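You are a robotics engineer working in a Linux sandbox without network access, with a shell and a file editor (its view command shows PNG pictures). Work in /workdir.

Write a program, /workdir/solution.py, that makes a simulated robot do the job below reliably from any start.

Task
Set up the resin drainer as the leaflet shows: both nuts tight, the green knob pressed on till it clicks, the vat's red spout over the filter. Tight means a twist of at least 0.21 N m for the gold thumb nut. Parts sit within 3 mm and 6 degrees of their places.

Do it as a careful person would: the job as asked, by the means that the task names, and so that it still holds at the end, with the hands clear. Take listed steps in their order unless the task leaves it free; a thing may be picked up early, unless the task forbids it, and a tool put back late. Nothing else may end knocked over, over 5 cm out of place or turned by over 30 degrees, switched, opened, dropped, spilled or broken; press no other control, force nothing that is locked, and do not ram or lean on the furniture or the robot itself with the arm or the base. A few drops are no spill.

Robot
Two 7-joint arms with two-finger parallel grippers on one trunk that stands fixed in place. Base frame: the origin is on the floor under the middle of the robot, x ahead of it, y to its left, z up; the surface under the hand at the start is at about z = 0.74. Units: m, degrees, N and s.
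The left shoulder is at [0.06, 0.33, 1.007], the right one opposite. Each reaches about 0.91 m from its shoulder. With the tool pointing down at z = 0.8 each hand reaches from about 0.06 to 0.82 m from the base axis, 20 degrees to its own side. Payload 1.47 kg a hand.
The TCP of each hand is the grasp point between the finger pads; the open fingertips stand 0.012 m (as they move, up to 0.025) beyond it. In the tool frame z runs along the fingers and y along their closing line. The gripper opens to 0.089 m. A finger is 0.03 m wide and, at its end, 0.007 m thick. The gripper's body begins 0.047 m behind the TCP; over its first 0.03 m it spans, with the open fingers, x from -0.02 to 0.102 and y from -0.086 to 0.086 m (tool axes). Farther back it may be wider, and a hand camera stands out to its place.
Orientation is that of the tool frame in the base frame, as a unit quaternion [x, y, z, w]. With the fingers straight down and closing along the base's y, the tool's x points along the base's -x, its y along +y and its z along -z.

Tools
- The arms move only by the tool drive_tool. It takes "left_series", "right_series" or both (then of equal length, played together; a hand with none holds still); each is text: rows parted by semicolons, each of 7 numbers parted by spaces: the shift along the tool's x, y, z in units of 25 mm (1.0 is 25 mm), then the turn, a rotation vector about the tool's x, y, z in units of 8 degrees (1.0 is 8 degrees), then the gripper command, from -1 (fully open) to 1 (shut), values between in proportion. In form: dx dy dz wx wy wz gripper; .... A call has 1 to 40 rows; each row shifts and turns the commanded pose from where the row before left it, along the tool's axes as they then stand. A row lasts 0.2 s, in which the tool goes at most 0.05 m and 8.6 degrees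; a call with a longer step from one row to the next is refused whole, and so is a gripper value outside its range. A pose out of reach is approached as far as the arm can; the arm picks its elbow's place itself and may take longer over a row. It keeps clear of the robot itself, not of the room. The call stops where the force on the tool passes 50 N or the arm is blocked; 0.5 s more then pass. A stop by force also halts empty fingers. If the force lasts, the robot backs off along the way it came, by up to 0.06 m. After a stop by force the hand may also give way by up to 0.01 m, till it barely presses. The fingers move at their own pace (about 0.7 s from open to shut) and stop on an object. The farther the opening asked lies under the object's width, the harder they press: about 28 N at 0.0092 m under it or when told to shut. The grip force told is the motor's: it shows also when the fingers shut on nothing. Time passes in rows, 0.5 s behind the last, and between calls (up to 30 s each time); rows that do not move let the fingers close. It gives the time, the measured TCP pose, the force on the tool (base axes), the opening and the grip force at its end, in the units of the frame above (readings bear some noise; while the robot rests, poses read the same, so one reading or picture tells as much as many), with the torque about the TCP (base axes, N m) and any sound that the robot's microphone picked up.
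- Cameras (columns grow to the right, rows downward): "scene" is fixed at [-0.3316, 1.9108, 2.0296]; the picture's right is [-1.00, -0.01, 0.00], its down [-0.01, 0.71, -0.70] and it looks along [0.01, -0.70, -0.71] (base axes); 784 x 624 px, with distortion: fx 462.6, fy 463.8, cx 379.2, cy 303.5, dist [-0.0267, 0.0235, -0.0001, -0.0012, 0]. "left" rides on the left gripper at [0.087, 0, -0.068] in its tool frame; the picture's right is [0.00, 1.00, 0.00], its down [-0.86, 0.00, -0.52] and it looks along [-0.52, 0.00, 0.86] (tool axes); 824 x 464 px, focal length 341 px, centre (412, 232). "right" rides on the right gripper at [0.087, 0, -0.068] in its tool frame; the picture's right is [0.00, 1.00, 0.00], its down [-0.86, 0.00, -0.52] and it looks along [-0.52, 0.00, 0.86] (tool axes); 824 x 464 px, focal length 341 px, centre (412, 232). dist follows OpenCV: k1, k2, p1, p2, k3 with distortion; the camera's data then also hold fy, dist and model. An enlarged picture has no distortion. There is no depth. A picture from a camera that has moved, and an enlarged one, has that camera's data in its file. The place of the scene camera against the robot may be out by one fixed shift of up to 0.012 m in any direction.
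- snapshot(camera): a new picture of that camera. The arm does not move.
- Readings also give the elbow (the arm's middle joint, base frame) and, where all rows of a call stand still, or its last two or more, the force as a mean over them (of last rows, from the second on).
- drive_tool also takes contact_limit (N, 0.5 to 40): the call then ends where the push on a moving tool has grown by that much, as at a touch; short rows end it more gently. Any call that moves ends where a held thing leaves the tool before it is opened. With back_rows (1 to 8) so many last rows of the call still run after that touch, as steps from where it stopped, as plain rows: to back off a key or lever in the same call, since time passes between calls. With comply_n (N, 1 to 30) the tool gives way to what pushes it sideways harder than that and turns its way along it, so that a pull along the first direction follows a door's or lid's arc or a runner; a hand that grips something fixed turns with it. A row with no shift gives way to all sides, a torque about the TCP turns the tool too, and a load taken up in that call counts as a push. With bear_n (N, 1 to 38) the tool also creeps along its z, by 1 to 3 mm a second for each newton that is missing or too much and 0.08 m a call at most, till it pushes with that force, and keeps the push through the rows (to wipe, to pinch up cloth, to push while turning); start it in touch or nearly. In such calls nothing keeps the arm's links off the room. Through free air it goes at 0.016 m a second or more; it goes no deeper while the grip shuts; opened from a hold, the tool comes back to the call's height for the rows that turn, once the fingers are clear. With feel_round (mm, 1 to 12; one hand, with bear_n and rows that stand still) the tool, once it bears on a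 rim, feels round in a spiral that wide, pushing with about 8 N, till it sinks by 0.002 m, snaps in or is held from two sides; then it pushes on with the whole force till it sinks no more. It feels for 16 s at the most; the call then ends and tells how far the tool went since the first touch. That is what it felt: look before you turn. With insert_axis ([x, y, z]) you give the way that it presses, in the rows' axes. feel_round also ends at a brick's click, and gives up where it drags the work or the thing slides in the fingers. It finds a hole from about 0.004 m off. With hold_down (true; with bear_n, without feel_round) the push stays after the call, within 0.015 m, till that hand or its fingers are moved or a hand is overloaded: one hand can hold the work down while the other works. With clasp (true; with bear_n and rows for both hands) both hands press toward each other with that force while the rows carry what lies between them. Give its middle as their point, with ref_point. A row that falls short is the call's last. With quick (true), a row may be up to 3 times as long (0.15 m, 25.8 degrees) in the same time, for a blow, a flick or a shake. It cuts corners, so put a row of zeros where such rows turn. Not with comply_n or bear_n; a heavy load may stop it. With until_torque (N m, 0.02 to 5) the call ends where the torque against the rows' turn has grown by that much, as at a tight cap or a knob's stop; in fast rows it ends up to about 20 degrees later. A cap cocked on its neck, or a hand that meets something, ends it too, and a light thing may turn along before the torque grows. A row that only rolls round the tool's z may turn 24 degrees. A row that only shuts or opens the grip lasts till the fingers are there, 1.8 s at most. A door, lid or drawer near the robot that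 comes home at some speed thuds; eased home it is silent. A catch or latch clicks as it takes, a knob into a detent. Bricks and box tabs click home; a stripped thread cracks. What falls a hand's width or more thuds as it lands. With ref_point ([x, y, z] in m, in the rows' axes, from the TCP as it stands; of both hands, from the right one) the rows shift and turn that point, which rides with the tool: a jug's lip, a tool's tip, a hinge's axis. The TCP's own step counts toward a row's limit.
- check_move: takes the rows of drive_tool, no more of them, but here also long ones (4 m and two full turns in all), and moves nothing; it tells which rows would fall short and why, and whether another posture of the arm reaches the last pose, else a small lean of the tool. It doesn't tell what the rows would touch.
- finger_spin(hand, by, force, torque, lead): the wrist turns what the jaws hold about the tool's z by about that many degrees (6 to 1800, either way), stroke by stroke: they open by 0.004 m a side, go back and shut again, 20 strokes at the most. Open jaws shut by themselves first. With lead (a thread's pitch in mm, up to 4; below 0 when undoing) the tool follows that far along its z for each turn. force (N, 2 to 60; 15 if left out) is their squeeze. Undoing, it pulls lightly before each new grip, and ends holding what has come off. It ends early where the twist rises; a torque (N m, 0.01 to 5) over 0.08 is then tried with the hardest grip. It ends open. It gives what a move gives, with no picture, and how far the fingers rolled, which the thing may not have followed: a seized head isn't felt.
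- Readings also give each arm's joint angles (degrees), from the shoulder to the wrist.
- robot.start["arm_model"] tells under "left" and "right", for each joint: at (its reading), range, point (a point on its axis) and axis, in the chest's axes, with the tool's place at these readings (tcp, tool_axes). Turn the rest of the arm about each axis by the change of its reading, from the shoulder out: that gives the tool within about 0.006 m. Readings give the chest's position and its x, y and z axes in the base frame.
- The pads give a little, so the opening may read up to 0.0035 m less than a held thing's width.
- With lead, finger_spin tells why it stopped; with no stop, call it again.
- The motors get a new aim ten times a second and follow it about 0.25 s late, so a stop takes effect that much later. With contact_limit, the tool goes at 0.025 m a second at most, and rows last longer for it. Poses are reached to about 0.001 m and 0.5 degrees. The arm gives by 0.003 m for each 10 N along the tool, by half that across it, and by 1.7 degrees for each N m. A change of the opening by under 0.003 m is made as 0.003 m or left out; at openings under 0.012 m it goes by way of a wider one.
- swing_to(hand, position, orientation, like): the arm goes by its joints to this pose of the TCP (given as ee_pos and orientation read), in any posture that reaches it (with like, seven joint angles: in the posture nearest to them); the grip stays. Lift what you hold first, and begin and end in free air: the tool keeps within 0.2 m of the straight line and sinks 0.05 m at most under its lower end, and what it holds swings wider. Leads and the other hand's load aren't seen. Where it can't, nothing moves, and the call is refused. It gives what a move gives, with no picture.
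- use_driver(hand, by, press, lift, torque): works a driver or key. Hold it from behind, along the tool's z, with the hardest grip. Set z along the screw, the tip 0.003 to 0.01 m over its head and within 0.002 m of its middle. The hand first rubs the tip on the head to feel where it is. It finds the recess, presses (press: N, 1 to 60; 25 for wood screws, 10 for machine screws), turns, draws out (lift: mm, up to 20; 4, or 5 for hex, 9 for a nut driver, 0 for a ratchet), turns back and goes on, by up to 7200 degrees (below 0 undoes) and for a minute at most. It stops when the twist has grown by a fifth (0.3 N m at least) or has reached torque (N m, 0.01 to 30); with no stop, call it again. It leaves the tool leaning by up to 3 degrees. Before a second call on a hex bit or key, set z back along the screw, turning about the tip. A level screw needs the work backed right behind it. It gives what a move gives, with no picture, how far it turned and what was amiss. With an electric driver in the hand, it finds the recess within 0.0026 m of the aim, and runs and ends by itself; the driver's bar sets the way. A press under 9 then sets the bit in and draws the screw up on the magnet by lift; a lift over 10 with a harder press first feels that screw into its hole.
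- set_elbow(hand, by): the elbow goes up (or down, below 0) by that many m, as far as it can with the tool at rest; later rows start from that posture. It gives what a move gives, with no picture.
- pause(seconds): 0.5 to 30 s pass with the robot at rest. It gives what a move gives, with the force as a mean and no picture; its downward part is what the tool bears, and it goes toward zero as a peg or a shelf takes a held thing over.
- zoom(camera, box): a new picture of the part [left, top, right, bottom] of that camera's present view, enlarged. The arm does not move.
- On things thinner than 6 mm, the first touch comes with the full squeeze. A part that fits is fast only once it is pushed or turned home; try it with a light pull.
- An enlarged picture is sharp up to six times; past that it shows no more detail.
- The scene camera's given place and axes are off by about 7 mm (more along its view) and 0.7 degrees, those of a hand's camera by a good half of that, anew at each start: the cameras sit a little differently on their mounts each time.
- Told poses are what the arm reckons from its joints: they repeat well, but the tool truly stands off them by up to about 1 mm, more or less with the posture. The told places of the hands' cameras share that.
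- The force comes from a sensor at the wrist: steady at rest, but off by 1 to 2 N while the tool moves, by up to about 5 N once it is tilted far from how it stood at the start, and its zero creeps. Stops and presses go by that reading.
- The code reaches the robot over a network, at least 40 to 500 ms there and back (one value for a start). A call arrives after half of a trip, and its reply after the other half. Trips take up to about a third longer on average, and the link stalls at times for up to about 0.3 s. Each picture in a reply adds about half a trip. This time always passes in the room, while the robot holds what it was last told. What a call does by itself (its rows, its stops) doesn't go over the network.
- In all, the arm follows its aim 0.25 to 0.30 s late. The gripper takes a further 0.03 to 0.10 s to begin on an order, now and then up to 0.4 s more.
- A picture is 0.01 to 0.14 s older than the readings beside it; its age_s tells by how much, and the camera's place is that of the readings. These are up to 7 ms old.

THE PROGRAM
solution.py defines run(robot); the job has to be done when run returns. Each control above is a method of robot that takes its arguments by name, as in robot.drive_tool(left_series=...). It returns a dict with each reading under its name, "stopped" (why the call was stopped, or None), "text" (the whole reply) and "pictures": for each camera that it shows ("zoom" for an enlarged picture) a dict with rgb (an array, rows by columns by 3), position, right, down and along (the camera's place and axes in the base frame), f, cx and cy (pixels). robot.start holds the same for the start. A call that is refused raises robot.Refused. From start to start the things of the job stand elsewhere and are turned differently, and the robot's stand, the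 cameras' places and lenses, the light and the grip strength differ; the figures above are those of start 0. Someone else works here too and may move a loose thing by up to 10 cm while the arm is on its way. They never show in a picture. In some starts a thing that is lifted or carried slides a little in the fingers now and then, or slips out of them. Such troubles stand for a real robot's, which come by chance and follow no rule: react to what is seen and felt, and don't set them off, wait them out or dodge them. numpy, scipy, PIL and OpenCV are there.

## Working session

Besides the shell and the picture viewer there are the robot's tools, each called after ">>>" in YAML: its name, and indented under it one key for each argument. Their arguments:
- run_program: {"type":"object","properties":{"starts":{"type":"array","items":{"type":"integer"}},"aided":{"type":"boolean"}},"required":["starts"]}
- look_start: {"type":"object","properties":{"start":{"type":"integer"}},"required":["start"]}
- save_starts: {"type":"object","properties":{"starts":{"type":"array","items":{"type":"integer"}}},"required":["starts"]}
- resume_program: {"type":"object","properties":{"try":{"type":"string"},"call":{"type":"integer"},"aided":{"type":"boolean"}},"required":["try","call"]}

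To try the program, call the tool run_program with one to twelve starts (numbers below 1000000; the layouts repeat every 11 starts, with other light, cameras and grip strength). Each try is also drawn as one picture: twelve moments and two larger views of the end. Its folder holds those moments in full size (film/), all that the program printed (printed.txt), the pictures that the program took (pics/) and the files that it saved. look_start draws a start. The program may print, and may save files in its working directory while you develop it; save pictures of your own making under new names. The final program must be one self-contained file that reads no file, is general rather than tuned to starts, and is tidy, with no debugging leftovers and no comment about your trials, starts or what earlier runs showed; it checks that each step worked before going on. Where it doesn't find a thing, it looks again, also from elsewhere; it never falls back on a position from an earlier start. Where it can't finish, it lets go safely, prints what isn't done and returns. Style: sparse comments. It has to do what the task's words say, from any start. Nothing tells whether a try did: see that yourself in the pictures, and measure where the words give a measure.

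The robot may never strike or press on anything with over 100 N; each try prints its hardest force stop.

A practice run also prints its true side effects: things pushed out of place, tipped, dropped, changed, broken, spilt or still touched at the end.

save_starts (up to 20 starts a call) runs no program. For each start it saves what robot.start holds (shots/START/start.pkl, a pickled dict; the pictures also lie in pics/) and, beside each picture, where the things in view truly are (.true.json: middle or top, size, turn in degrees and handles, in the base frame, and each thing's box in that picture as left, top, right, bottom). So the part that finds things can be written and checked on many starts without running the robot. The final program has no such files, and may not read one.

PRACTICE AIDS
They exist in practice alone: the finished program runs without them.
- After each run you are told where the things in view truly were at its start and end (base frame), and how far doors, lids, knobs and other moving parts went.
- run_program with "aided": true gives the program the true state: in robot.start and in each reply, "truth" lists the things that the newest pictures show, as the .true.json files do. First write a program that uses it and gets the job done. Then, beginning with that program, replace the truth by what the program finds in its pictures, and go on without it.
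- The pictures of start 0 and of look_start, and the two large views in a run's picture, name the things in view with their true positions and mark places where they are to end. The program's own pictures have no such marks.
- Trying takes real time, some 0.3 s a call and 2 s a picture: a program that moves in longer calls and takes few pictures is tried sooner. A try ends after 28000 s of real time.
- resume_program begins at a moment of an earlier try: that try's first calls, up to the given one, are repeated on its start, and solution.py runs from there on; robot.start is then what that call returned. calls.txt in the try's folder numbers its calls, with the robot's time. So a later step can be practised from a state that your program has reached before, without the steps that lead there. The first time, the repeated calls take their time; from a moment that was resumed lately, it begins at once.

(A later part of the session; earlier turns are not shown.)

```bash
cd /workdir && cat src/l_worker.py
```

```text
# ---------------------------------------------------------------- looking, taking and putting

SURVEY = (("left", (0.44, 0.36, 1.10), (0,), -15), ("right", (0.40, -0.25, 1.10), (0,), -15),
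          ("right", (0.60, -0.38, 1.10), (90, -90), -25), ("right", (0.74, -0.17, 1.11), (180,), -35),
          ("right", (0.36, -0.33, 1.12), (120, 150, 180, 210, 240), 0), ("left", (0.60, 0.10, 1.10), (90, -90), -25),
          ("left", (0.77, 0.30, 1.10), (180,), -38))
# The cradle goes down with one end higher, so that its holes find their studs one at a time.
TIPPED = mm(-92) @ rot_y(-1.7) @ mm(92)
SQUEEZE = {"roll": 0.009, "post": 0.0105}


class Hold:
    """A part in a hand: its pose in the tool frame as gripped and as last seen, and where it came from."""

    def __init__(self, name, hand, grip, pose, opening, origin, carrier):
        self.name, self.hand, self.grip, self.gripped, self.pose = name, hand, grip, pose, pose
        self.opening, self.origin, self.carrier = opening, origin, carrier
        self.down = unit(-(origin @ inverse(pose))[2, :3] * [1, 0, 1])
        self.shape = "pinched roll" if name == "roll" else name
        self.tries, self.met = 0, []

    def pinches(self, pose):
        """Whether the pads would still touch the part at this pose in the tool frame."""
        pads = np.mgrid[-0.015:0.015:7j, -1:1:2j, -0.04:0:9j, 0:0:1j].reshape(4, -1).T
        pads = pads * [1, self.opening / 2, 1, 1] + [0, 0, fingertip(self.opening), 0]
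        return Obstacle(part(self.name).solids, pose).gaps(pads[None])[0] < 0.002


class Worker:
    def __init__(self, robot):
        self.rig, self.world, self.held = Rig(robot), World(), None
        self.tactics, self.sweeps = Tactics(self.rig, self.world), 0

    def travel(self, hand, joints, opening=None, park=True):
        rig = self.rig
        if park:
            self.park(other(hand))
        if opening is not None and opening < rig.asked[hand]:
            rig.jaws(hand, opening)
        load = skin_balls(self.held.name, self.held.pose) if self.held and self.held.hand == hand else None
        route = Planner(rig, hand, self.world.room(), self.world.poses).route(joints, rig.opening(hand), load)
        if route is None:
            raise Trouble(f"there is no free route for the {hand} arm")
        for posture in route:
            try:
                rig.swing(hand, posture)
            finally:
                self.feel()
        if opening is not None and opening > rig.asked[hand]:
            rig.jaws(hand, opening)

    def park(self, hand):
        parked = self.tactics.parked.get(hand)
        if parked is not None and np.abs(self.rig.joints(hand) - parked)[:6].max() > 8:
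            parked[6] = np.clip(self.rig.joints(hand)[6], parked[6] - 20, parked[6] + 20).clip(-150, 150)
            self.travel(hand, parked, park=False)

    def sweep(self):
        """Pictures of the whole bench from above, from other places each time."""
        views, rng = [], np.random.default_rng(self.sweeps)
        spread, self.sweeps = min(self.sweeps, 1), self.sweeps + 1
        for hand, place, yaws, pitch in SURVEY:
            place, yaws = place + spread * rng.uniform(-0.07, 0.05, 3) * [1, 1, 0], np.add(yaws, spread * rng.uniform(-35, 35))
            planner = Planner(self.rig, hand, self.world.room(), self.world.poses, self.tactics.parked.get(other(hand)))
            way = planner.way(shift(*place) @ hand_down(yaws, pitch), Stroke(), Stroke())
            if way:
                attempt(self.travel, hand, way.joints, WIDEST)
                views.append(self.rig.snapshot(hand))
        return views

    def survey(self):
        first = [self.rig.view(hand, self.rig.state["pictures"][hand]) for hand in HANDS]
        self.world.survey(first + self.sweep())
        self.tactics.choose_parking()

    def views_round(self, point, distance):
        """Pictures of a place from three sides."""
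        views = []
        for _ in range(3):
            way = self.tactics.viewpoint(point, [view.camera[:3, 3] for view in views], distance)
            if way:
                attempt(self.travel, way.hand, way.joints, WIDEST)
                views.append(self.rig.snapshot(way.hand))
        return views

    def search(self, name):
        """Look for a missing thing round where it was, then everywhere, and look closely at what is found."""
        world, last, views = self.world, self.world.lost[name], []
        for near in [None] if last is None else [middle(name, last), None]:
            views += self.sweep() if near is None else self.views_round(np.array([*near[:2], near[2] / 2 + BENCH / 2]), 0.33)
            if world.find(name, views, near, 0.4, anyhow=True):
                spot = middle(name, world.poses[name])
                world.lose(name, world.poses[name])
                close = self.views_round(spot, 0.23 + part(name).mesh.radius / 2)
                if world.find(name, close if len(close) > 2 else close + views, spot, 0.55, anyhow=True):
                    return
                views, world.lost[name] = views + close, last
        raise Trouble(f"the {kind(name)} is nowhere to be seen")

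    def picture(self, hand, close=None, felt=0.0):
        """A picture, and an enlarged one round close if that is given, with the held part fitted in them."""
        views = [self.rig.snapshot(hand)]
        if close is not None:
            views.append(self.rig.zoom(hand, close, 0.045))
        if self.held:
            self.fit_held(views, felt)
            for view in views:
                view.screens.append((part(self.held.name).mesh, view.tool @ self.held.pose))
        return views

    def fit_held(self, views, felt=0.0):
        """Follow the part in the fingers, where it may have slid down or turned. felt: how much too early it touched."""
        held, others, tool = self.held, self.world.bodies(), views[0].tool
        pads, snug = tool @ shift(0, 0, 0.012), (0.7, 0.3, 0.25, 0.4, 1.0, 0.4)

        def fitted(pose, slack=snug, seen=views[:1]):
            return fit(Guess(held.shape, tool @ pose, slack, pads), seen, others)

        down = unit(-tool[2, :3] * [1, 0, 1])
        ways = [down] if down @ held.down > 0.98 else [down, unit(down + held.down), held.down]
        lower = [shift(*way * drop) @ held.pose for way in ways for drop in np.arange(0.003, 0.048, 0.0025)]
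        loose, stays = (3, 0.5, 3, 1.0, 6, 0.5), max(fitted(pose).evidence() for pose in (held.pose, held.gripped))
        changes = [(1.0, fitted(pose, (0.8, 0.2, 0.8, 0.2, 0.7, 0.2))) for pose in lower if held.pinches(pose)]
        changes += [(3.5 if turn else 1.8, fitted(mm(z=12) @ rot_y(turn) @ mm(z=-12) @ held.pose, loose))
                    for turn in (0, 15, -15, 30, -30)]
        changes += [(0.0, fitted(shift(*down * felt) @ held.pose))] if felt > 0.005 else []
        changes = [(doubt, guess) for doubt, guess in changes if guess.support() > 0.4 + 0.1 * doubt]
        merits = [guess.evidence() - doubt * (7 + 0.08 * abs(stays)) for doubt, guess in changes]
        if max(merits, default=stays) > stays:
            held.gripped = inverse(tool) @ changes[np.argmax(merits)][1].pose
        held.pose, held.down = inverse(tool) @ fitted(held.gripped, seen=views).pose, down

    def look(self, hand, *names, around=False, close=None):
        """Bring the named things up to date, and with around also check the others that are in view."""
        world, views = self.world, self.picture(hand, close)
        changed = []
        for name in dict.fromkeys([*names, *(world.poses if around else ())]):
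            if name not in world.poses or name == "leaflet":
                continue
            near = np.linalg.norm(middle(name, world.poses[name]) - views[0].tool[:3, 3]) < 0.15 + part(name).mesh.radius
            support = world.refit(name, views) if name in names or near and name not in world.placed else None
            if not support and world.gone(name, views):
                doubt = 2
            elif name in names and name not in world.placed and support is not None:
                doubt = 2 if not support else 1 if support < 0.55 else 0
            else:
                doubt = 0
            if doubt and name in world.placed:
                world.lose(name, world.poses[name])
                changed.append(name)
            elif world.follow(name, views, keep=doubt < 2) if doubt else name in names and world.turn_round(name, views):
                changed.append(name)
        if changed:
            raise Moved(f"the {kind(changed[0])} is not where it was")
        return views

    def feel(self):
        """Check that the held part is still between the fingers."""
        held = self.held
        if held and self.rig.opening(held.hand) < (held.opening + self.rig.asked[held.hand]) / 2:
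            self.abandon()
            raise Moved(f"the {kind(held.name)} has slipped out of the fingers")

    def abandon(self):
        """Open the jaws and rise clear of a part that will have to be looked for."""
        held, rig, pose = self.held, self.rig, self.here()
        low, high = span(held.name, pose)
        self.world.drop(held.name, shift(0, 0, BENCH - low) @ pose)
        self.held = None
        rig.jaws(held.hand, held.grip.wide)
        tool = rig.tool(held.hand)
        rig.drive(held.hand, shift(0, 0, high + 0.05 - tool[2, 3]) @ tool, speed=0.06, contact_limit=8)

    def reach(self, name, way):
        """Bring the open fingers round a part, aiming anew from each picture."""
        rig, world, hand = self.rig, self.world, way.hand
        offset = inverse(world.poses[name]) @ way.pose
        self.travel(hand, way.joints, way.come.opening)
        start = rig.tool(hand)
        try:
            for share in (0.4, 0.0):
                self.look(hand, name, around=share > 0)
                goal = way.come.poses(world.poses[name] @ offset, share)
                if rig.drive(hand, goal, speed=0.025, contact_limit=6)["stopped"]:
                    world.follow(name, self.picture(hand))
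                    raise Trouble(f"the fingers met something on their way to the {kind(name)}")
            self.look(hand, name)
            if apart(rig.tool(hand), world.poses[name] @ offset) > 0.0018:
                rig.drive(hand, world.poses[name] @ offset, speed=0.02, contact_limit=6)
        except Trouble:
            rig.drive(hand, start, contact_limit=15)
            raise
        return start

    def pick(self, name, way):
        rig, world, hand, grip = self.rig, self.world, way.hand, way.grip
        start = self.reach(name, way)
        rig.jaws(hand, max(0.0, grip.width - SQUEEZE.get(kind(name), 0.015)))
        if not (-0.007 if name == "roll" else -0.004) < rig.opening(hand) - grip.width < 0.003:
            rig.jaws(hand, grip.wide)
            rig.drive(hand, start, contact_limit=15)
            world.follow(name, self.picture(hand))
            raise Trouble(f"the fingers did not close properly on the {kind(name)}")
        tool, carrier = rig.tool(hand), world.on.get(name)
        origin = world.take(name)
        in_hand = inverse(tool) @ origin
        self.held = Hold(name, hand, grip, centred(name, in_hand, grip), rig.opening(hand), origin, carrier)
        lifted = way.go.poses(tool, 1) @ self.held.pose
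        self.carry(lifted, speed=0.04)
        self.picture(hand)
        if self.height(lifted) < -0.008:
            self.carry(shift(0, 0, -self.height(lifted)) @ self.here(), speed=0.04, contact_limit=8)

    def here(self):
        return self.rig.tool(self.held.hand) @ self.held.pose

    def height(self, goal):
        """How far the held part is above a goal."""
        return self.here()[2, 3] - goal[2, 3]

    def carry(self, *goals, **options):
        """Move the held part straight through the poses."""
        if np.linalg.norm(turn_between(self.here(), goals[0])) > np.radians(14):
            raise Moved(f"the {kind(self.held.name)} has turned in the fingers")
        stopped = self.rig.drive(self.held.hand, *(goals @ inverse(self.held.pose)), **options)["stopped"]
        self.feel()
        return stopped

    def lower(self, goal, depth, limit=4):
        """Down past the rim and on till the part rests. Tells how far above the goal it is then."""
        if not (depth and self.carry(shift(0, 0, depth - 0.005) @ goal, speed=0.008, contact_limit=limit)):
            if self.height(goal) < 0.016 or not self.carry(shift(0, 0, 0.006) @ goal, speed=0.02, contact_limit=limit):
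                self.carry(shift(0, 0, -0.03) @ goal, speed=0.012, contact_limit=limit)
        return self.height(goal)

    def hover(self, goals, depth):
        """Bring the held part over one of the goals. Tells the way and which goal it is."""
        held = self.held
        way = self.tactics.put(self.tactics.planner(held.hand), held.name, held.pose, held.grip, goals, depth)
        if not way:
            raise Trouble(f"the {kind(held.name)} can't be put there as it is held")
        self.travel(held.hand, way.joints)
        return way

    def release(self, way):
        held, rig = self.held, self.rig
        self.world.poses[held.name] = self.here()
        self.held = None
        rig.jaws(held.hand, held.grip.loose)
        rig.drive(held.hand, way.go.poses(rig.tool(held.hand), 1), speed=0.06)

    def set_down(self, goals, depth=0.0):
        """Put the held part on the bench, or back into the block."""
        held, world = self.held, self.world
        way = self.hover(goals, depth)
        goal = goals[way.index]
        self.look(held.hand, around=True)
        if not self.carry(shift(0, 0, depth + 0.005) @ goal, speed=0.025, contact_limit=4) or self.height(goal) < depth + 0.008:
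            self.lower(goal, depth)
        if self.height(goal) > 0.005:
            self.picture(held.hand, felt=self.height(goal))
        height = self.height(goal)
        if height > 0.005:
            if not depth and any(abs(height - earlier) < 0.004 for earlier in held.met):
                return self.abandon()
            held.met.append(height)
            self.tactics.blocked.append(middle(held.name, goal)[:2])
            self.carry(shift(0, 0, depth + HOVER) @ self.here(), speed=0.04)
            raise Trouble(f"the {kind(held.name)} met something as it was set down")
        self.release(way)
        world.poses[held.name] = goal if depth else shift(0, 0, BENCH - span(held.name, goal)[0]) @ goal
        world.on[held.name] = "block" if depth else None
        if lean(goal) > 10:
            world.drop(held.name, world.poses[held.name])
        self.look(held.hand, held.name)

    def put_away(self):
        """Free the hand after a mishap."""
        held, world = self.held, self.world
        options = [(alike(held.name, held.origin), SEATS[held.name].depth)] * (held.carrier == "block" and not held.met)
        near = self.rig.tool(held.hand)[:3, 3]
        options += [(mm(z=gap) @ self.tactics.resting(held.name, spot, rest), 0.0) for gap in (0, 4, 8)
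                    for rest in part(held.name).rests[held.name == "scraper":] for spot in self.tactics.spots(held.name, near)]
        for goals, depth in options:
            if self.tactics.put(self.tactics.planner(held.hand), held.name, held.pose, held.grip, goals, depth):
                return self.set_down(goals, depth)
        raise Trouble(f"there is no place to set the {kind(held.name)} down")

    def insert(self):
        """Put the held part into its seat, and let go only once it is all the way in."""
        held, world, misses = self.held, self.world, []
        name, hand = held.name, held.hand
        depth = SEATS[name].depth - THREAD * (kind(name) == "nut")
        held.tries += 1
        way = self.hover(alike(name, world.entry(name)), depth)
        for _ in range(8):
            goal = self.aim(way.index, depth) @ (TIPPED if name == "cradle" else np.eye(4))
            if self.feel_in(goal, depth, misses):
                break
            self.carry(shift(0, 0, depth + HOVER - self.height(goal)) @ self.here(), speed=0.03)
        else:
            raise Trouble(f"the {kind(name)} does not go into its place")
        if name in ("cradle", "vat"):
            self.carry(self.here() @ (mm(0, -7) if name == "vat" else inverse(TIPPED)), speed=0.008, contact_limit=2.5)
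        self.release(way)
        world.poses[name] = world.entry(name) if kind(name) == "nut" else alike(name, world.seat(name))[way.index]
        world.placed.add(name)
        world.on[name] = SEATS[name].parent
        self.confirm(hand, name)

    def aim(self, index, depth):
        """Come down to just over the seat, picture by picture. Tells the pose to lower the part to."""
        held, world = self.held, self.world
        name, under = held.name, world.under(held.name)

        def goal():
            return alike(name, world.entry(name))[index]

        def close():
            return None if name in ("cradle", "vat") else goal()[:3, 3] + Z * depth

        self.look(held.hand, *under, around=True, close=close() if kind(name) in ("roll", "knob", "nut") else None)
        for _ in range(3):
            stopped = self.carry(shift(0, 0, depth + 0.007) @ goal(), speed=0.025, contact_limit=4)
            views = self.picture(held.hand, close(), felt=(self.height(goal()) - depth) * bool(stopped))
            for below in under[-2:] if name == "cradle" else under[-1:]:
                world.refit(below, views, (0.7, 0.7, 0, 0, 0, 0.1))
            if np.linalg.norm((self.here() - goal())[:2, 3]) < 0.003:
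                break
            self.carry(shift(0, 0, depth + HOVER) @ goal(), speed=0.04)
        return goal()

    def feel_in(self, goal, depth, misses):
        """Touch down at one likely place after another till the part goes in. Tells whether it did."""
        held, height, leeway = self.held, depth, np.clip(depth / 4, 0.003, 0.009)
        for _ in range(7):
            seen = (goal @ inverse(held.pose) @ held.gripped)[:2, 3]
            aim = shift(*next_try([at[:2] - seen for at in misses if abs(at[2] - height) < 0.003]), 0) @ goal
            clear = max(self.height(goal), height + 0.002)
            self.carry(shift(0, 0, clear - self.height(goal)) @ self.here(), shift(0, 0, clear) @ aim,
                       speed=0.02, contact_limit=6)
            height = self.lower(aim, min(depth, clear))
            if 0.002 < height < 0.6 * depth:
                height = self.lower(aim, 0, 9)
            if height < leeway:
                self.picture(held.hand)
                off = inverse(goal) @ self.here()
                return -0.028 < off[2, 3] < leeway + 0.001 and np.linalg.norm(off[:2, 3]) < 0.008 and lean(off) < 8
            misses.append(np.append((self.rig.tool(held.hand) @ held.gripped)[:2, 3], height))
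        return False

    def confirm(self, hand, name):
        """See that a part which was let go sits where it belongs."""
        world = self.world
        views = self.look(hand, *world.under(name), around=True)
        if not (world.refit(name, views, (2, 2, 2, 1.5, 1.5, 2)) or 0) > 0.5 or not world.sits(name):
            world.drop(name, world.poses[name])
            raise Moved(f"the {kind(name)} is not seen to sit right")


def next_try(misses):
    """The likeliest place of a seat's mouth, round where it is seen, given the places where it is not."""
    spots = np.mgrid[-20:21, -20:21].reshape(2, -1).T * 0.00025
    odds = 1 / (1 + (spots ** 2).sum(1) / 0.0025 ** 2) ** 2
    for miss in misses:
        odds *= 1 - 0.9 * np.exp(-((spots - miss) ** 2).sum(1) / 0.00085 ** 2)
    return spots[odds.argmax()]


def centred(name, in_hand, grip):
    """The part's pose in the tool frame once the pads have squared and centred it."""
    ideal = inverse(alike(name, np.eye(4)) @ grip.pose)
    ideal = ideal[np.argmax([np.trace(pose[:3, :3].T @ in_hand[:3, :3]) for pose in ideal])]
    pads = np.array([0, 0, fingertip(grip.width) - 0.012])
    x, _, z = apply(in_hand @ inverse(ideal), pads[None])[0]
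    about_y = np.degrees(turn_between(np.eye(4), in_hand @ inverse(ideal))[1])
    return shift(x, 0, z) @ rot_y(about_y) @ shift(*-pads) @ inverse(grip.pose)
```

```bash
cd /workdir && cat src/j_world.py
```

```text
# ---------------------------------------------------------------- what stands where

SEARCH_ORDER = ("leaflet", "cradle", "base", "block", "vat", "post1", "post2", "scraper", "funnel", "knob", "cap",
                "filter", "spindle", "roll", "bottle", "nut1", "nut2")
STEADY, REVERSIBLE = ("cap", "knob", "nut", "vat"), ("cap", "knob", "nut", "post", "spindle")
ASKEW = 0.08
IN_BLOCK = {"post": [mm(*at, 6) for at in BLOCK_HOLES], "scraper": [mm(104, -26, 6)]}


class World:
    """poses: the things that are not in a hand. on: what carries them. lost: where a missing thing last was.

    fallen: the kinds of part that were dropped. askew: whether a part leans or lies on something.
    unsure: whether a thing may lie the other way round."""

    def __init__(self):
        self.poses, self.on, self.lost, self.unsure, self.askew = {}, {}, {}, {}, {}
        self.placed, self.fallen = set(), set()
        self.low, self.high = np.array([0.22, -0.55]), np.array([1.015, 0.5])

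    def room(self):
        """The bench, the walls behind and beside it, and space for what is not found yet."""
        solids = [box(840, 1700, 700, 740, (620, 0)), box(100, 2000, 0, 2000, (self.high[0] * 1000 + 50, 0)),
                  box(2000, 100, 0, 2000, (600, self.low[1] * 1000 - 50))]
        if "leaflet" not in self.poses:
            solids.append(box(300, 800, 700, 1020, (900, -400)))
        if not self.poses:
            solids.append(box(820, 1500, 700, 950, (620, 0)))
        return solids + [(pose @ at, size) for name, pose in self.lost.items() if pose is not None
                         for at, size in part(name).solids]

    def bodies(self, *without):
        return [(part(name).mesh, pose) for name, pose in self.poses.items() if name not in without]

    def loose(self):
        return [name for name in self.poses if name in SEATS and name not in self.placed]

    def seat(self, name):
        parent = SEATS[name].parent
        return (self.poses[parent] if parent in self.placed or parent == "base" else self.seat(parent)) @ SEATS[name].at

    def entry(self, name):
        """The pose to lower a part to, so that it meets the mouth of its seat."""
        seat, depth = self.seat(name), SEATS[name].depth
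        if name == "vat":
            return seat @ mm(0, 3.5)
        if name == "cradle":
            a, b = (apply(self.poses[post], STUD[None])[0] for post in ("post1", "post2"))
            return shift(*(a + b)[:2] / 2, seat[2, 3]) @ rot_z(np.degrees(np.arctan2(*(b - a)[1::-1])))
        if kind(name) == "nut":
            return shift(*apply(self.poses["post" + name[-1]], STUD[None])[0, :2], seat[2, 3] + THREAD)
        return shift(*(seat @ shift(0, 0, depth))[:2, 3], seat[2, 3]) @ rot_z(heading(self.poses["base"]))

    def under(self, name):
        """What a part rests on, from the base up."""
        if name == "base":
            return []
        posts = ["post1", "post2"] if name == "cradle" else ["post" + name[-1]] if kind(name) == "nut" else []
        return self.under(SEATS[name].parent)[:1 if kind(name) in ("nut", "vat") else 3] + [SEATS[name].parent] + posts

    def sits(self, name):
        off = inverse(self.seat(name)) @ self.poses[name]
        highest = 0.0035 + THREAD * (kind(name) == "nut")
        return np.linalg.norm(off[:2, 3]) < 0.005 and -0.004 < off[2, 3] < highest and lean(off) < 6

    def move(self, name, pose):
        change = pose @ inverse(self.poses[name])
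        for rider in [rider for rider, carrier in self.on.items() if carrier == name]:
            self.move(rider, change @ self.poses[rider])
        self.poses[name] = pose

    def take(self, name):
        for table in (self.on, self.unsure, self.askew):
            table.pop(name, None)
        self.placed.discard(name)
        return self.poses.pop(name, None)

    def lose(self, name, pose):
        for rider in [rider for rider, carrier in self.on.items() if carrier == name]:
            self.lose(rider, self.poses[rider])
        self.take(name)
        self.lost[name] = pose

    def drop(self, name, pose):
        self.lose(name, pose)
        self.fallen.add(kind(name))

    def swap(self, a, b):
        for table in (self.poses, self.on, self.lost, self.unsure, self.askew):
            table.update({{a: b, b: a}[name]: table.pop(name) for name in {a, b} if name in table})

    def measure_bench(self, views):
        green = cv2.morphologyEx((Ballot(views, ("bench",), {}).level(BENCH) > 0.3).astype(np.uint8),
                                 cv2.MORPH_OPEN, np.ones((3, 3), np.uint8))
        labels, stats = cv2.connectedComponentsWithStats(green)[1:3]
        top = labels == 1 + stats[1:, cv2.CC_STAT_AREA].argmax()
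        rows, columns = np.flatnonzero(top.sum(1) > 30), np.flatnonzero(top.sum(0) > 30)
        self.low, self.high = (CORNER + np.array([rows[k], columns[k]]) * CELL for k in (0, -1))

    def judge(self, guess, views):
        """How well the fitted thing explains the pictures: about 1 if it is there, under 0.5 if not."""
        others = self.bodies(guess.name)
        own, bench, seen = tint(guess.name, guess.pose, views, others)
        if kind(guess.name) == "post":
            return (guess.support() + 0.2 * (1 - bench)) * min(1.0, seen / 16)
        score = (guess.support() + 0.2) * min(1.0, 0.3 + 1.4 * own) * (1 - bench) * min(1.0, seen / 12)
        return score * (0.75 + 0.25 * spout_shows(guess.pose, views, others)) if guess.name == "vat" else score

    def overlaps(self, name, pose, among):
        balls = skin_balls(name, pose)[:, None]
        return any((Obstacle(part(known).solids, self.poses[known]).gaps(balls) < -0.005).mean() > 0.1 for known in among)

    def borne(self, name, pose):
        """Whether the part, lying so, would rest on the bench or touch a known thing."""
        balls = skin_balls(name, pose)[None]
        gaps = [Obstacle(part(known).solids, at).gaps(balls)[0] for known, at in self.poses.items()]
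        return span(name, pose)[0] > BENCH - 0.004 and min(span(name, pose)[0] - BENCH, *gaps) < 0.006

    def taken(self, name, pose):
        return any(kind(known) == kind(name) and apart(at, pose) < 0.015 for known, at in self.poses.items())

    def guesses(self, name, views, near, anyhow):
        """Groups of places to try a thing at, the likeliest first: (what would carry it, handicap, guesses)."""
        thing, last = part(name), self.lost.get(name)
        parent = SEATS[name].parent if name in SEATS else None
        if last is not None and (parent in self.placed or parent == "base" and parent in self.poses):
            seats = shift(0, 0, np.linspace(0, THREAD, 3 if kind(name) == "nut" else 1)) @ self.seat(name)
            yield parent, 0.0, [Guess(name, seat, (2, 2, 2, 1.5, 1.5, 2), seat) for seat in seats]
        if kind(name) in IN_BLOCK and "block" in self.poses:
            places = [self.poses["block"] @ turn @ at for turn in rot_z([0, 180]) for at in IN_BLOCK[kind(name)]]
            yield "block", 0.0, [Guess(name, pose, (1.5, 1.5, 0, 1.5, 1.5, 2), pose) for pose in places]
        cells = CORNER + np.stack(np.mgrid[:CELLS[0], :CELLS[1]], -1) * CELL
        allowed = ((cells > self.low) & (cells < self.high - 0.01)).all(2)
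        if near is not None:
            allowed &= np.linalg.norm(cells - near[:2], axis=2) < 0.16
        ballot, slack = Ballot(views, thing.colours, self.poses, kind(name) == "post"), max(6, 90 * thing.mesh.radius)
        for k, rest in enumerate(thing.rests):
            places = [pose for score, pose in ballot.candidates(name, rest, allowed, 8) if score > 0.07]
            if last is not None and np.allclose(last[2], (shift(0, 0, BENCH) @ rest)[2], atol=0.001):
                places.insert(0, last)
            if name == "vat" or kind(name) == "post" and k == 0:
                places = [pose @ rot_z(turn) for pose in places[:4] for turn in ((0, 180) if name == "vat" else (0, 22, 45, 67))]
            handicap = 0.03 if anyhow or kind(name) in self.fallen else 0.3 if kind(name) in STEADY else 0.06
            yield None, handicap * (k > 0), [Guess(name, pose, (slack, slack, 0, 0, 0, 4), shift(*middle(name, pose)))
                                             for pose in places if not self.overlaps(name, pose, self.poses)]
        if anyhow and parent and allowed.any():
            yield None, ASKEW, self.tumble(name, views, ballot.tumbles(name, cells[allowed], 10) + [last] * (last is not None))

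    def tumble(self, name, views, places):
        """A guess for a part that may lie anyhow, if any: the best fit from the places and from poses round the best."""
        mesh, rng, found = part(name).mesh, np.random.default_rng(0), []
        arms = [np.linalg.norm(np.cross(mesh.points - mesh.middle, axis), axis=1).max() for axis in (X, Y, Z)]
        slack = np.concatenate([[3, 3, 3], np.degrees(0.003 / np.array(arms))])
        twins = [known for known in self.poses if kind(known) == kind(name)]
        places = places + [flipped(name, pose) for pose in places if kind(name) in REVERSIBLE]
        for count in range(len(places) + 30):
            if count < len(places):
                guess = Guess(name, places[count], slack, places[count] @ shift(*mesh.middle))
            elif found and found[0][0] < 1.05:
                guess = Guess(name, found[0][1], slack, found[0][1] @ shift(*mesh.middle))
                guess.nudge(rng.normal(size=6) * rng.uniform(0.5, 2.5))
                guess.moved[:] = 0
            else:
                break
            pose = fit(guess, views, self.bodies(), 0.004).pose
            if self.borne(name, pose) and not self.overlaps(name, pose, twins):
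                found = sorted(found + [(self.judge(guess, views), pose)], key=lambda entry: -entry[0])
        return [Guess(name, pose, slack / 2, pose @ shift(*mesh.middle)) for _, pose in found[:1]]

    def find(self, name, views, near=None, enough=0.6, anyhow=False):
        """Look for a thing anywhere on the bench, or round near; with anyhow, also askew. Notes its pose if found."""
        self.take(name)
        best, found, others = enough, None, self.bodies()
        tumbled = anyhow or kind(name) in self.fallen
        for carrier, handicap, group in self.guesses(name, views, near, anyhow):
            for guess in group:
                if best < 0.97 or anyhow:
                    score = self.judge(fit(guess, views, others, 0.004), views) - handicap
                    if score > best and not (carrier and self.taken(name, guess.pose)):
                        best, found = score, (guess.pose, carrier, handicap == ASKEW)
            if best > (0.97 if tumbled else 0.85) and not anyhow:
                break
        if not found:
            return 0.0
        self.poses[name], self.on[name], self.askew[name] = found
        self.lost.pop(name, None)
        self.unsure[name] = (tumbled or lean(found[0]) > 10) and kind(name) in REVERSIBLE and not self.on[name]
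        self.turn_round(name, views)
        if self.on[name] not in (None, "block") and self.sits(name):
            self.placed.add(name)
        return best

    def turn_round(self, name, views):
        """Check which way round a part lies that has tumbled. Tells whether it was taken the wrong way."""
        pose = self.poses[name]
        if not self.unsure.get(name) or span(name, flipped(name, pose))[0] < BENCH - 0.003:
            return False
        same, turned = (fit(Guess(name, at, (3, 3, 0, 0, 0, 2), shift(*middle(name, at))), views, self.bodies(name))
                        for at in (pose, flipped(name, pose)))
        if turned.evidence() > same.evidence() + 4:
            self.poses[name] = turned.pose
        return self.poses[name] is not pose

    def follow(self, name, views, keep=False):
        """Find a thing anew that may have left its place, and tell whether it has.

        With keep, it stays where it was unless it is seen better elsewhere."""
        old, carrier = self.poses[name], self.on.get(name)
        stays = Guess(name, old, (0, 0, 0, 0, 0, 0))
        stays.trace(views, self.bodies(name))
        score = self.judge(stays, views)
        if self.find(name, views, middle(name, old), max(0.8, score + 0.05)):
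            new, self.poses[name] = self.poses[name], old
            moved = not alike_within(name, old, new, 0.006)
            self.move(name, new if moved else old)
            return moved
        if keep or score > 0.75:
            self.poses[name], self.on[name] = old, carrier
            return False
        self.lose(name, old)
        return True

    def refit(self, name, views, slack=None):
        """Fit a known thing anew. Tells how well it fits: 0 if it is not there, None if too little of it shows."""
        pose, others = self.poses[name], self.bodies(name)
        if name in self.placed:
            pose = pose if slack or kind(name) in ("nut", "knob") else self.seat(name)
            guess = Guess(name, pose, slack or SEATS[name].play, pose)
        elif self.on.get(name) == "block":
            guess = Guess(name, pose, slack or (1, 1, 0, 1, 1, 1.5), pose)
        else:
            turn = min(4.0, 0.15 / part(name).mesh.radius)
            guess = Guess(name, pose, slack or (2.5, 2.5, 0, 0, 0, turn), shift(*middle(name, pose)))
        fit(guess, views, others)
        own, bench, seen = tint(name, guess.pose, views, others)
        if sum(len(outline.local) for outline in guess.outlines) < 25:
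            return None
        support = guess.support()
        coloured = seen < 8 or kind(name) == "post" or (bench < 0.35 and (own > 0.25 or support > 0.7))
        if support < 0.33 or not coloured:
            return 0.0
        self.move(name, guess.pose)
        return support

    def gone(self, name, views):
        """Whether neither its colour nor its outline shows where the thing should be."""
        pose, others = self.poses[name], self.bodies(name)
        own, bench, seen = tint(name, pose, views, others)
        if seen < 15 or not (own < 0.1 if name in BRIGHT else kind(name) != "post" and bench > 0.5):
            return False
        return bench > 0.7 or fit(Guess(name, pose, (0.7, 0.7, 0.3, 0, 0, 0)), views, others).support() < 0.6

    @staticmethod
    def finger_guess(views):
        """The open fingers, which stand out where the brightest of several pictures is taken."""
        first, brightest = views[0], np.max([view.rgb for view in views], axis=(0, 3))
        dark = np.percentile(brightest[380:], 15)
        flat = np.clip((brightest - dark) * 2 + 120, 120, 220).astype(np.uint8)
        view = View(dict(first.picture, rgb=np.dstack([flat] * 3)), first.lens, first.tool, WIDEST, first.arm[:0])
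        view.screens = []
        for slack in (6, 3, 0.5):
            guess = fit(Guess("fingers", view.tool, (slack, slack, slack, 0, 0, 0), view.tool), [view], [], 0.003)
            view.lens.mount = inverse(view.told) @ view.tool @ inverse(guess.pose) @ view.camera
        guess = Guess("fingers", view.tool, (0.15, 0.15, 0.15, 0, 0, 0), view.tool)
        guess.trace([view], [])
        return guess

    def calibrate(self, views, fingers, names):
        """Fit a camera's mount to its own fingers and to the things that it saw from several sides."""
        guesses = [Guess(name, self.poses[name], (4, 4, 0, 0, 0, 2)) for name in names]
        for reaches in ((0.005, 0.004, 0.003), (0.002, 0.002, 0.0015)):
            for guess in guesses:
                guess.trace(views, self.bodies(guess.name))
            settle(guesses + [fingers], reaches, [views[0].lens])

    def survey(self, views):
        groups = [[view for view in views if view.lens is lens] for lens in {view.lens: 0 for view in views}]
        fingers = [self.finger_guess(group) for group in groups]
        self.measure_bench(views)
        for names, enough in ((SEARCH_ORDER[:5], 0.3), (SEARCH_ORDER, 0.6)):
            for name in names:
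                self.find(name, views, enough=0.3 if name == "leaflet" else enough)
            for group, guess in zip(groups, fingers):
                self.calibrate(group, guess, [name for name in SEARCH_ORDER[1:5] if name in self.poses])
        self.lost = {name: None for name in SEARCH_ORDER[1:] if name not in self.poses}
        for name in self.loose():
            if lean(self.poses[name]) > 10:
                self.lose(name, self.poses[name])
```

```bash
cd /workdir && cat src/i_fit.py src/m_job.py
```

```text
# ---------------------------------------------------------------- fitting shapes to pictures

UNITS = np.array([0.001] * 3 + [np.pi / 180] * 3)


class Guess:
    """A thing's pose and its slack: mm along, then degrees about, the axes of a frame."""

    def __init__(self, name, pose, slack, about=None):
        self.name, self.part, self.pose = name, part(name), pose
        about = shift(*pose[:3, 3]) if about is None else about
        self.origin, self.moved = about[:3, 3].copy(), np.zeros(6)
        self.basis = np.kron(np.eye(2), about[:3, :3]) * slack * UNITS
        if self.part.round:
            axis = pose[:3, 2]
            if np.linalg.norm(np.cross(axis, self.origin - pose[:3, 3])) < 0.005:
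                self.basis[3:] -= np.outer(axis, axis) @ self.basis[3:]
        self.outlines = []

    def nudge(self, step):
        move = self.basis @ step
        self.pose = shift(*self.origin) @ twist(move) @ shift(*-self.origin) @ self.pose
        self.origin, self.moved = self.origin + move[:3], self.moved + step

    def trace(self, views, others):
        mesh, colours = self.part.mesh, self.part.colours * (self.name in BRIGHT)
        outlines = (Outline(view, mesh, self.pose, others, colours=colours) for view in views if view.faces(mesh, self.pose))
        self.outlines = [outline for outline in outlines if len(outline.local) >= 8]

    def search(self):
        """Try a grid over the three freedoms that show most, and go to where the edges lie best."""
        if not self.outlines:
            return
        lever = np.hstack([np.ones(3), np.full(3, 0.7 * self.part.mesh.radius)])
        for outline in self.outlines:
            outline.scan(self.pose, 3 * np.linalg.norm(self.basis * lever[:, None], 2))
        slopes = [outline.jacobian(self.origin) @ self.basis for outline in self.outlines]
        stacked = np.concatenate(slopes)
        gains, ways = np.linalg.svd(stacked / np.sqrt(len(stacked)), full_matrices=False)[1:]
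        pitch = max(1.0, (np.prod(np.maximum(5 * gains[:3], 1.5)) / 6000) ** (1 / 3))
        ticks = [np.arange(-int(2.5 * gain / pitch), int(2.5 * gain / pitch) + 1) * pitch / max(gain, 1e-6)
                 for gain in gains[:3]]
        steps = np.stack(np.meshgrid(*ticks), -1).reshape(-1, 3) @ ways[:3]
        total, skip = np.zeros(len(steps)), len(stacked) // 900 + 1
        for outline, slope in zip(self.outlines, slopes):
            merit = cv2.GaussianBlur(outline.merit()[::skip], (9, 1), 0.6 * pitch)
            at = np.clip(steps @ slope[::skip].T + outline.pixels + 0.5, 0, 2 * outline.pixels).astype(np.int32)
            total += merit[np.arange(len(merit)), at].sum(1)
        self.nudge(steps[(total * skip / len(stacked) - 0.004 * ((steps + self.moved) ** 2).sum(1)).argmax()])

    def edges(self):
        """For each outline point: how far off the nearest edge lies (1 is the tolerance), and its weight."""
        found = [np.zeros((2, 0))]
        for outline in self.outlines:
            outline.scan(self.pose, 0.002)
            offset, weight = outline.nearest()
            found.append([np.abs(offset) / (1.0 + 0.0006 * outline.scale), weight])
        return np.hstack(found)

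    def support(self):
        """The share of the visible outline that lies on edges."""
        off, weight = self.edges()
        return weight[off < 1].sum() / max(len(off), 1)

    def evidence(self):
        """Outline points that lie on edges, less those that don't: for choosing between poses."""
        off, weight = self.edges()
        return (weight * np.exp(-1.5 * off ** 2) - 0.4).sum()


def settle(guesses, reaches, lenses=()):
    """Least squares on the edges, for the guesses and for the mounts of the lenses."""
    mount_slack = np.array([4, 4, 4, 0.5, 0.5, 0.5]) * UNITS
    size = 6 * (len(guesses) + len(lenses))
    for reach in reaches:
        rows, offsets, weights, noises = [np.zeros((0, size))], [[]], [[]], [[]]
        for k, guess in enumerate(guesses):
            for outline in guess.outlines:
                outline.scan(guess.pose, reach)
                offset, weight = outline.nearest()
                row = np.zeros((len(offset), size // 6, 6))
                row[:, k] = outline.jacobian(guess.origin) @ guess.basis
                if outline.view.lens in lenses:
                    camera = outline.view.camera
                    row[:, len(guesses) + lenses.index(outline.view.lens)] = (
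                        -outline.jacobian(camera[:3, 3]) @ np.kron(np.eye(2), camera[:3, :3]) * mount_slack)
                rows.append(row.reshape(-1, size))
                offsets.append(offset)
                weights.append(weight * min(0.5, np.sqrt(12 / len(offset))))
                noises.append(np.hypot(0.4, max(0.0003, reach / 8) * outline.scale))
        rows, offsets, weights, noises = (np.concatenate(v) for v in (rows, offsets, weights, noises))
        rows, offsets = rows / noises[:, None], offsets / noises
        moved = np.concatenate([guess.moved for guess in guesses] + [
            np.concatenate([lens.mount[:3, 3], turn_between(np.eye(4), lens.mount)]) / mount_slack for lens in lenses])
        step = np.zeros(size)
        for _ in range(4):
            weighted = rows.T * (weights / (1 + (offsets - rows @ step) ** 2 / 3) ** 1.5)
            step = np.linalg.solve(weighted @ rows + np.eye(size), weighted @ offsets - moved)
        for k, guess in enumerate(guesses):
            guess.nudge(step[6 * k:6 * k + 6])
        for lens, change in zip(lenses, step.reshape(-1, 6)[len(guesses):]):
            lens.mount = lens.mount @ twist(change * mount_slack)


def fit(guess, views, others, first=0.002):
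    guess.trace(views, others)
    guess.search()
    guess.trace(views, others)
    settle([guess], (first, 0.002, 0.0015))
    return guess


def tint(name, pose, views, others):
    """Of the thing's visible surface: the shares in its own colours and in the bench's, and its size in points."""
    thing, own, bench = part(name), [], []
    for view in views:
        points = apply(pose, thing.skin[((view.eye(pose) - thing.skin) * thing.facing).sum(1) > 0.3 * np.linalg.norm(view.eye(pose))])
        uv, depth = view.project(points)
        uv = uv[view.inside(uv, 1) & (depth > 0.03) & ~view.hidden(points, others)]
        where = tuple(uv.round().astype(int).T[::-1])
        own.append(view.colour(thing.colours, where))
        bench.append(view.colour(("bench",), where))
    own, bench = np.concatenate(own), np.concatenate(bench)
    return (own.mean(), bench.mean(), len(own)) if len(own) else (0.0, 0.0, 0)


def spout_shows(pose, views, others):
    """Whether there is red where the vat, lying so, has its spout: from 0 to 1."""
    points = apply(pose, SPOUT + np.mgrid[-0.009:0.009:5j, -0.003:0.003:3j, 0:0:1j].reshape(3, -1).T)
    red = [0.0]
    for view in views:
        uv = view.project(points)[0]
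        uv = uv[view.inside(uv, 1) & ~view.hidden(points, others + [(PARTS["vat"].mesh, pose)])]
        if len(uv) > 5:
            red.append(view.colour(("red", "pink", "orange"), tuple(uv.round().astype(int).T[::-1])).mean())
    return min(1.0, 2 * max(red))


# ---------------------------------------------------------------- finding things by their colour

CORNER, CELL, CELLS = np.array([0.1, -0.9]), 0.005, (210, 360)


class Ballot:
    """The pictures' votes on where in space a colour is, known things left out. For a shiny thing edges vote, too."""

    def __init__(self, views, colours, known, shiny=False):
        self.views, self.sheets = views, []
        for view in views:
            valid = 1 - view.cover(view.screens, view.arm)
            for name, pose in known.items():
                if view.faces(part(name).mesh, pose):
                    cover = view.cover([(part(name).mesh, pose)])
                    valid *= 1 - cover * (1 if name == "leaflet" else view.colour(part(name).colours))
            vote = 0.65 * view.colour(colours) + 0.35 * (1 - view.colour(("bench",))) * (colours != ("bench",))
            if shiny:
                steep = np.linalg.norm(cv2.morphologyEx(view.tone, cv2.MORPH_GRADIENT, np.ones((3, 3), np.uint8)), axis=2)
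                vote = np.maximum(vote, cv2.GaussianBlur(np.clip(steep / 0.7 - 0.6, 0, 1), (0, 0), 3))
            self.sheets.append(np.dstack([vote * valid, valid]))

    def level(self, z):
        votes = sum(view.plan(sheet, z, CORNER, CELL, CELLS) for view, sheet in zip(self.views, self.sheets))
        return (votes[..., 0] / (votes[..., 1] + 0.4)).astype(np.float32)

    def candidates(self, name, rest, allowed, count):
        """The places where the thing's shape, resting so, holds most votes: (score, pose)."""
        thing = part(name)
        points = apply(rest, thing.mesh.points)
        low, high = points[:, 2].min(), points[:, 2].max()
        layers = int(np.clip((high - low) / 0.012, 2, 5))
        heights = low + (np.arange(layers) + 0.5) / layers * (high - low)
        half = int(np.hypot(*points[:, :2].T).max() / CELL) + 5
        grid = np.mgrid[-half:half + 1, -half:half + 1].reshape(2, -1).T * CELL
        solid = Obstacle(thing.solids, rest)
        gaps = np.array([solid.gaps(np.column_stack([grid, np.full(len(grid), z), np.zeros(len(grid))])[:, None])
                         for z in heights]).reshape(layers, 2 * half + 1, -1)
        body = (gaps < 0.001).astype(np.float32)
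        around = cv2.floodFill((gaps.min(0) < 0.004).astype(np.uint8), None, (0, 0), 2)[1] == 2
        halo = around & (gaps.min(0) < 0.018)
        kernels = (body / body.sum() - halo / halo.sum() / layers).astype(np.float32)
        levels = [self.level(BENCH + z) for z in heights]
        upright = abs(rest[2, 2]) > 0.999
        yaws = [0] if thing.round and upright else np.arange(0, 360, 7.5 if half > 20 else 15)
        scores = np.array([allowed * sum(
            cv2.filter2D(level, -1, cv2.warpAffine(kernel, cv2.getRotationMatrix2D((half, half), yaw, 1), kernel.shape))
            for level, kernel in zip(levels, kernels)) for yaw in yaws])
        found = []
        for _ in range(count):
            k, i, j = np.unravel_index(scores.argmax(), scores.shape)
            found.append((scores[k, i, j], shift(*CORNER + np.array([i, j]) * CELL, BENCH) @ rot_z(yaws[k]) @ rest))
            near = max(4, half // 3)
            scores[np.abs(wrap(np.array(yaws) - yaws[k])) < 50, max(i - near, 0):i + near, max(j - near, 0):j + near] = 0
        return found

    def tumbles(self, name, cells, count):
        """Poses over the cells, however turned, in which the thing's skin lies on its colour in the pictures."""
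        mesh, rng = part(name).mesh, np.random.default_rng(0)
        maps = [np.log(cv2.GaussianBlur(sheet[..., 0] + 0.18 * (1 - sheet[..., 1]) + 0.1, (0, 0), 1.0) / 0.35)
                for sheet in self.sheets]

        def votes(points, normals=None):
            total = 0.0
            for view, image in zip(self.views, maps):
                uv, depth = view.project(points)
                at = np.clip(uv + 0.5, 0, view.size - 1).astype(int)
                area = 1 if normals is None else np.abs(normals @ unit(points[:, 0] - view.camera[:3, 3])[..., None])[..., 0]
                total = total + area * image[at[..., 1], at[..., 0]] * (view.inside(uv) & (depth > 0.03))
            return total

        grid = np.concatenate([loop(cells, BENCH + z) for z in np.arange(0.005, 0.25, 0.008)])
        odds = votes(grid)
        odds = np.exp(2.5 * np.minimum(odds - np.sort(odds)[-min(60, len(odds))], 0))
        skin, size = part(name).skin[::2] - mesh.middle, 2400
        turns = Rotation.random(size, random_state=0).as_matrix()
        centres = grid[rng.choice(len(grid), size, p=odds / odds.sum())]
        centres = centres - 0.6 * np.einsum("nij,nj->ni", turns, skin[rng.integers(len(skin), size=size)])
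        scores = np.full(size, -np.inf)
        for step in range(70):
            stride = np.exp(rng.uniform(np.log(0.0006), np.log(0.012), (len(scores), 1)))
            turned = Rotation.from_rotvec(rng.normal(size=centres.shape) * 1.5 * stride / mesh.radius).as_matrix() @ turns
            moved = centres + rng.normal(size=centres.shape) * stride
            points = skin @ turned.transpose(0, 2, 1)
            moved[:, 2] = np.maximum(moved[:, 2], BENCH - points[..., 2].min(1))
            new = votes(points + moved[:, None], part(name).facing[::2] @ turned.transpose(0, 2, 1)).mean(1)
            better = new > scores
            turns[better], centres[better], scores[better] = turned[better], moved[better], new[better]
            keep = np.argsort(-scores)[:max(400, int(0.94 * len(scores)))]
            turns, centres, scores = turns[keep], centres[keep], scores[keep]
        found = []
        for centre, turn in zip(centres, turns):
            pose = frame(centre, turn) @ shift(*-mesh.middle)
            if len(found) < count and not any(alike_within(name, pose, known, 0.3 * mesh.radius) for known in found):
                found.append(pose)
        return found
# ---------------------------------------------------------------- the job

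TIGHT = 0.25
FASTENED = ("knob", "nut1", "nut2")


class Job(Worker):
    def __init__(self, robot):
        super().__init__(robot)
        self.fast, self.checked = set(), {}

    def done(self, name):
        return name in self.world.placed and (name in self.fast or name not in FASTENED)

    def next_part(self):
        return next((name for name in ORDER if not self.done(name)), None)

    def fetch(self, transfer, fixed=()):
        """Clear the way for a transfer, or if it is clear take the part. Tells whether it is in the hand."""
        name, pick = transfer.name, transfer.pick
        if transfer.blockers:
            self.set_aside(min(transfer.blockers, key=ORDER.index), (*fixed, name))
            return False
        key = (kind(name), pick.hand, pick.grip)
        self.tactics.shunned[key] = self.tactics.shunned.get(key, 0) + 0.5
        self.fast.discard(name)
        self.pick(name, pick)
        return True

    def set_aside(self, name, fixed=(), transfer=None):
        transfer = transfer or self.tactics.to_spot(name, fixed)
        if not transfer:
            self.world.lose(name, self.world.poses[name])
            raise Trouble(f"the {kind(name)} can't be taken where it seems to be")
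        if self.fetch(transfer, fixed):
            self.set_down(alike(name, transfer.goal))

    def boxed_in(self, name):
        """A later part that could not be taken any more once this one is in place."""
        world, tactics = self.world, self.tactics
        others = [later for later in world.loose() if later != name]
        for later in others:
            if apart(self.checked.get(later, np.eye(4)), world.poses[later]) > 0.01:
                if tactics.reachable(later, *tactics.future(later)):
                    self.checked[later] = world.poses[later]
                elif (not tactics.reachable(later, {**world.poses, name: world.seat(name)}, others)
                      and tactics.reachable(later, world.poses, world.loose())):
                    return later

    def install(self, name):
        world, tactics = self.world, self.tactics
        twin = kind(name) + "2"
        if twin != name and twin in world.loose():
            first = tactics.to_seat(name)
            world.swap(name, twin)
            if cheapest([first, tactics.to_seat(name)]) is first:
                world.swap(name, twin)
        early = self.boxed_in(name)
        if early:
            return self.set_aside(early)
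        vague = world.askew.get(name) or kind(name) in STEADY and lean(world.poses[name]) > 10
        direct = None if vague else tactics.to_seat(name)
        if not direct or direct.cost > 6:
            staged = tactics.to_spot(name, limit=direct.cost - 3 if direct else np.inf)
            if staged or not direct:
                return self.set_aside(name, (), staged)
        if self.fetch(direct):
            self.rig.heard = ""
            self.insert()

    def press_knob(self):
        rig, world = self.rig, self.world
        way = self.tactics.press(world.poses["knob"] @ mm(z=19))
        if not way:
            raise Trouble("the knob can't be pressed from any side")
        offset = inverse(world.poses["knob"]) @ way.pose
        self.travel(way.hand, way.joints, 0.0)
        self.look(way.hand, "base", "roll", "knob")
        goal = world.poses["knob"] @ offset
        rig.drive(way.hand, shift(0, 0, 0.005) @ goal, contact_limit=5)
        for force in (16, 26, 34, 40):
            rig.drive(way.hand, shift(0, 0, -0.03) @ goal, speed=0.008, contact_limit=force)
            if rig.clicked():
                self.fast.add("knob")
                break
        rig.drive(way.hand, way.go.poses(goal, 1), speed=0.06)
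        if "knob" not in self.fast:
            raise Trouble("the knob has not clicked")
        self.confirm(way.hand, "knob")

    def screw(self, name):
        """Run a nut down stroke by stroke, then tighten it while reading the twist."""
        rig, world = self.rig, self.world
        way, sweep = self.tactics.wrench(name)
        if not way:
            raise Trouble("the nut can't be turned from any side")
        hand, grip = way.hand, way.grip
        world.poses[name] = shift(*world.poses[name][:3, 3])
        way.pose = shift(*(world.poses[name] - world.seat(name))[:3, 3]) @ way.pose
        offset = inverse(world.poses[name]) @ way.pose
        self.reach(name, way)
        try:
            turned = 0.0
            while turned < 4000:
                nut, rest = world.poses[name], world.seat(name)[2, 3]
                rig.drive(hand, nut @ offset, speed=0.02)
                rig.jaws(hand, grip.width - 0.015)
                if abs(rig.opening(hand) - grip.width) > 0.003:
                    world.drop(name, nut)
                    raise Trouble("the fingers did not close properly on the nut")
                sink = min(LEAD * sweep / 360, max(0.0, nut[2, 3] - rest))
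                went, firm = rig.circle(hand, nut[:3, 3], -sweep, -sink, until_torque=0.12)
                rig.jaws(hand, grip.loose)
                if firm:
                    more, twist_now = self.tighten(hand, grip, nut[:3, 3], sweep + went)
                    went += more
                    if twist_now >= TIGHT:
                        self.fast.add(name)
                        break
                turned -= went
                rig.circle(hand, nut[:3, 3], -went, 0.0)
                world.poses[name] = shift(0, 0, sink * went / sweep) @ nut
                self.look(hand, "cradle", name)
            else:
                raise Trouble("the nut does not get tight")
        finally:
            rig.jaws(hand, grip.loose)
            rig.drive(hand, way.go.poses(rig.tool(hand), 1), speed=0.06)
        world.poses[name] = world.seat(name)
        self.confirm(hand, name)

    def tighten(self, hand, grip, centre, room):
        """Turn on in small steps. Tells the turn, and the twist: what the reading falls by as the jaws open."""
        rig, went = self.rig, 0.0
        zero = reading = rig.twist_about(hand, centre)
        rig.jaws(hand, grip.width - 0.015)
        while reading - zero < TIGHT + 0.035 and room + went > 2 and went > -60:
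            went += rig.circle(hand, centre, -min(room + went, 7 if went and reading - zero < 0.1 else 3), 0.0, step=2)[0]
            reading = rig.twist_about(hand, centre)
        rig.jaws(hand, grip.loose)
        return went, reading - rig.twist_about(hand, centre)

    def step(self):
        """Do the next thing that needs doing."""
        world, name = self.world, self.next_part()
        if self.held and self.held.name == name and self.held.tries < 2 and set(world.under(name)) <= set(world.poses):
            self.insert()
        elif self.held:
            self.put_away()
        elif world.lost:
            self.search(min(world.lost, key=SEARCH_ORDER.index))
        elif name not in world.placed:
            self.install(name)
        elif name == "knob":
            self.press_knob()
        else:
            self.screw(name)

    def work(self):
        mishaps = {}
        self.survey()
        while self.next_part():
            name = self.next_part()
            try:
                self.step()
                mishaps[name] = mishaps.get(name, 0) + 0.3
            except Trouble as trouble:
                print(f"{trouble}; trying again")
                mishaps[name] = mishaps.get(name, 0) + (0.5 if isinstance(trouble, Moved) else 1)
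            if mishaps[name] > 12:
                return

    def let_go(self):
        """The last resort: lower the held part till it rests on something, and open the jaws."""
        drop = span(self.held.name, self.here())[0] - BENCH + 0.03
        self.carry(shift(0, 0, -drop) @ self.here(), speed=0.025, contact_limit=4)
        self.abandon()

    def finish(self):
        """Let go of whatever is held and bring the hands clear."""
        for action in (self.put_away, self.put_away, self.put_away, self.let_go):
            if self.held:
                attempt(action)
        for hand in HANDS:
            attempt(self.park, hand)


def run(robot):
    job = Job(robot)
    try:
        job.work()
    finally:
        job.finish()
        missing = [name for name in ORDER if not job.done(name)]
        print("Not done: " + ", ".join(missing) if missing else "The drainer is set up.")
```

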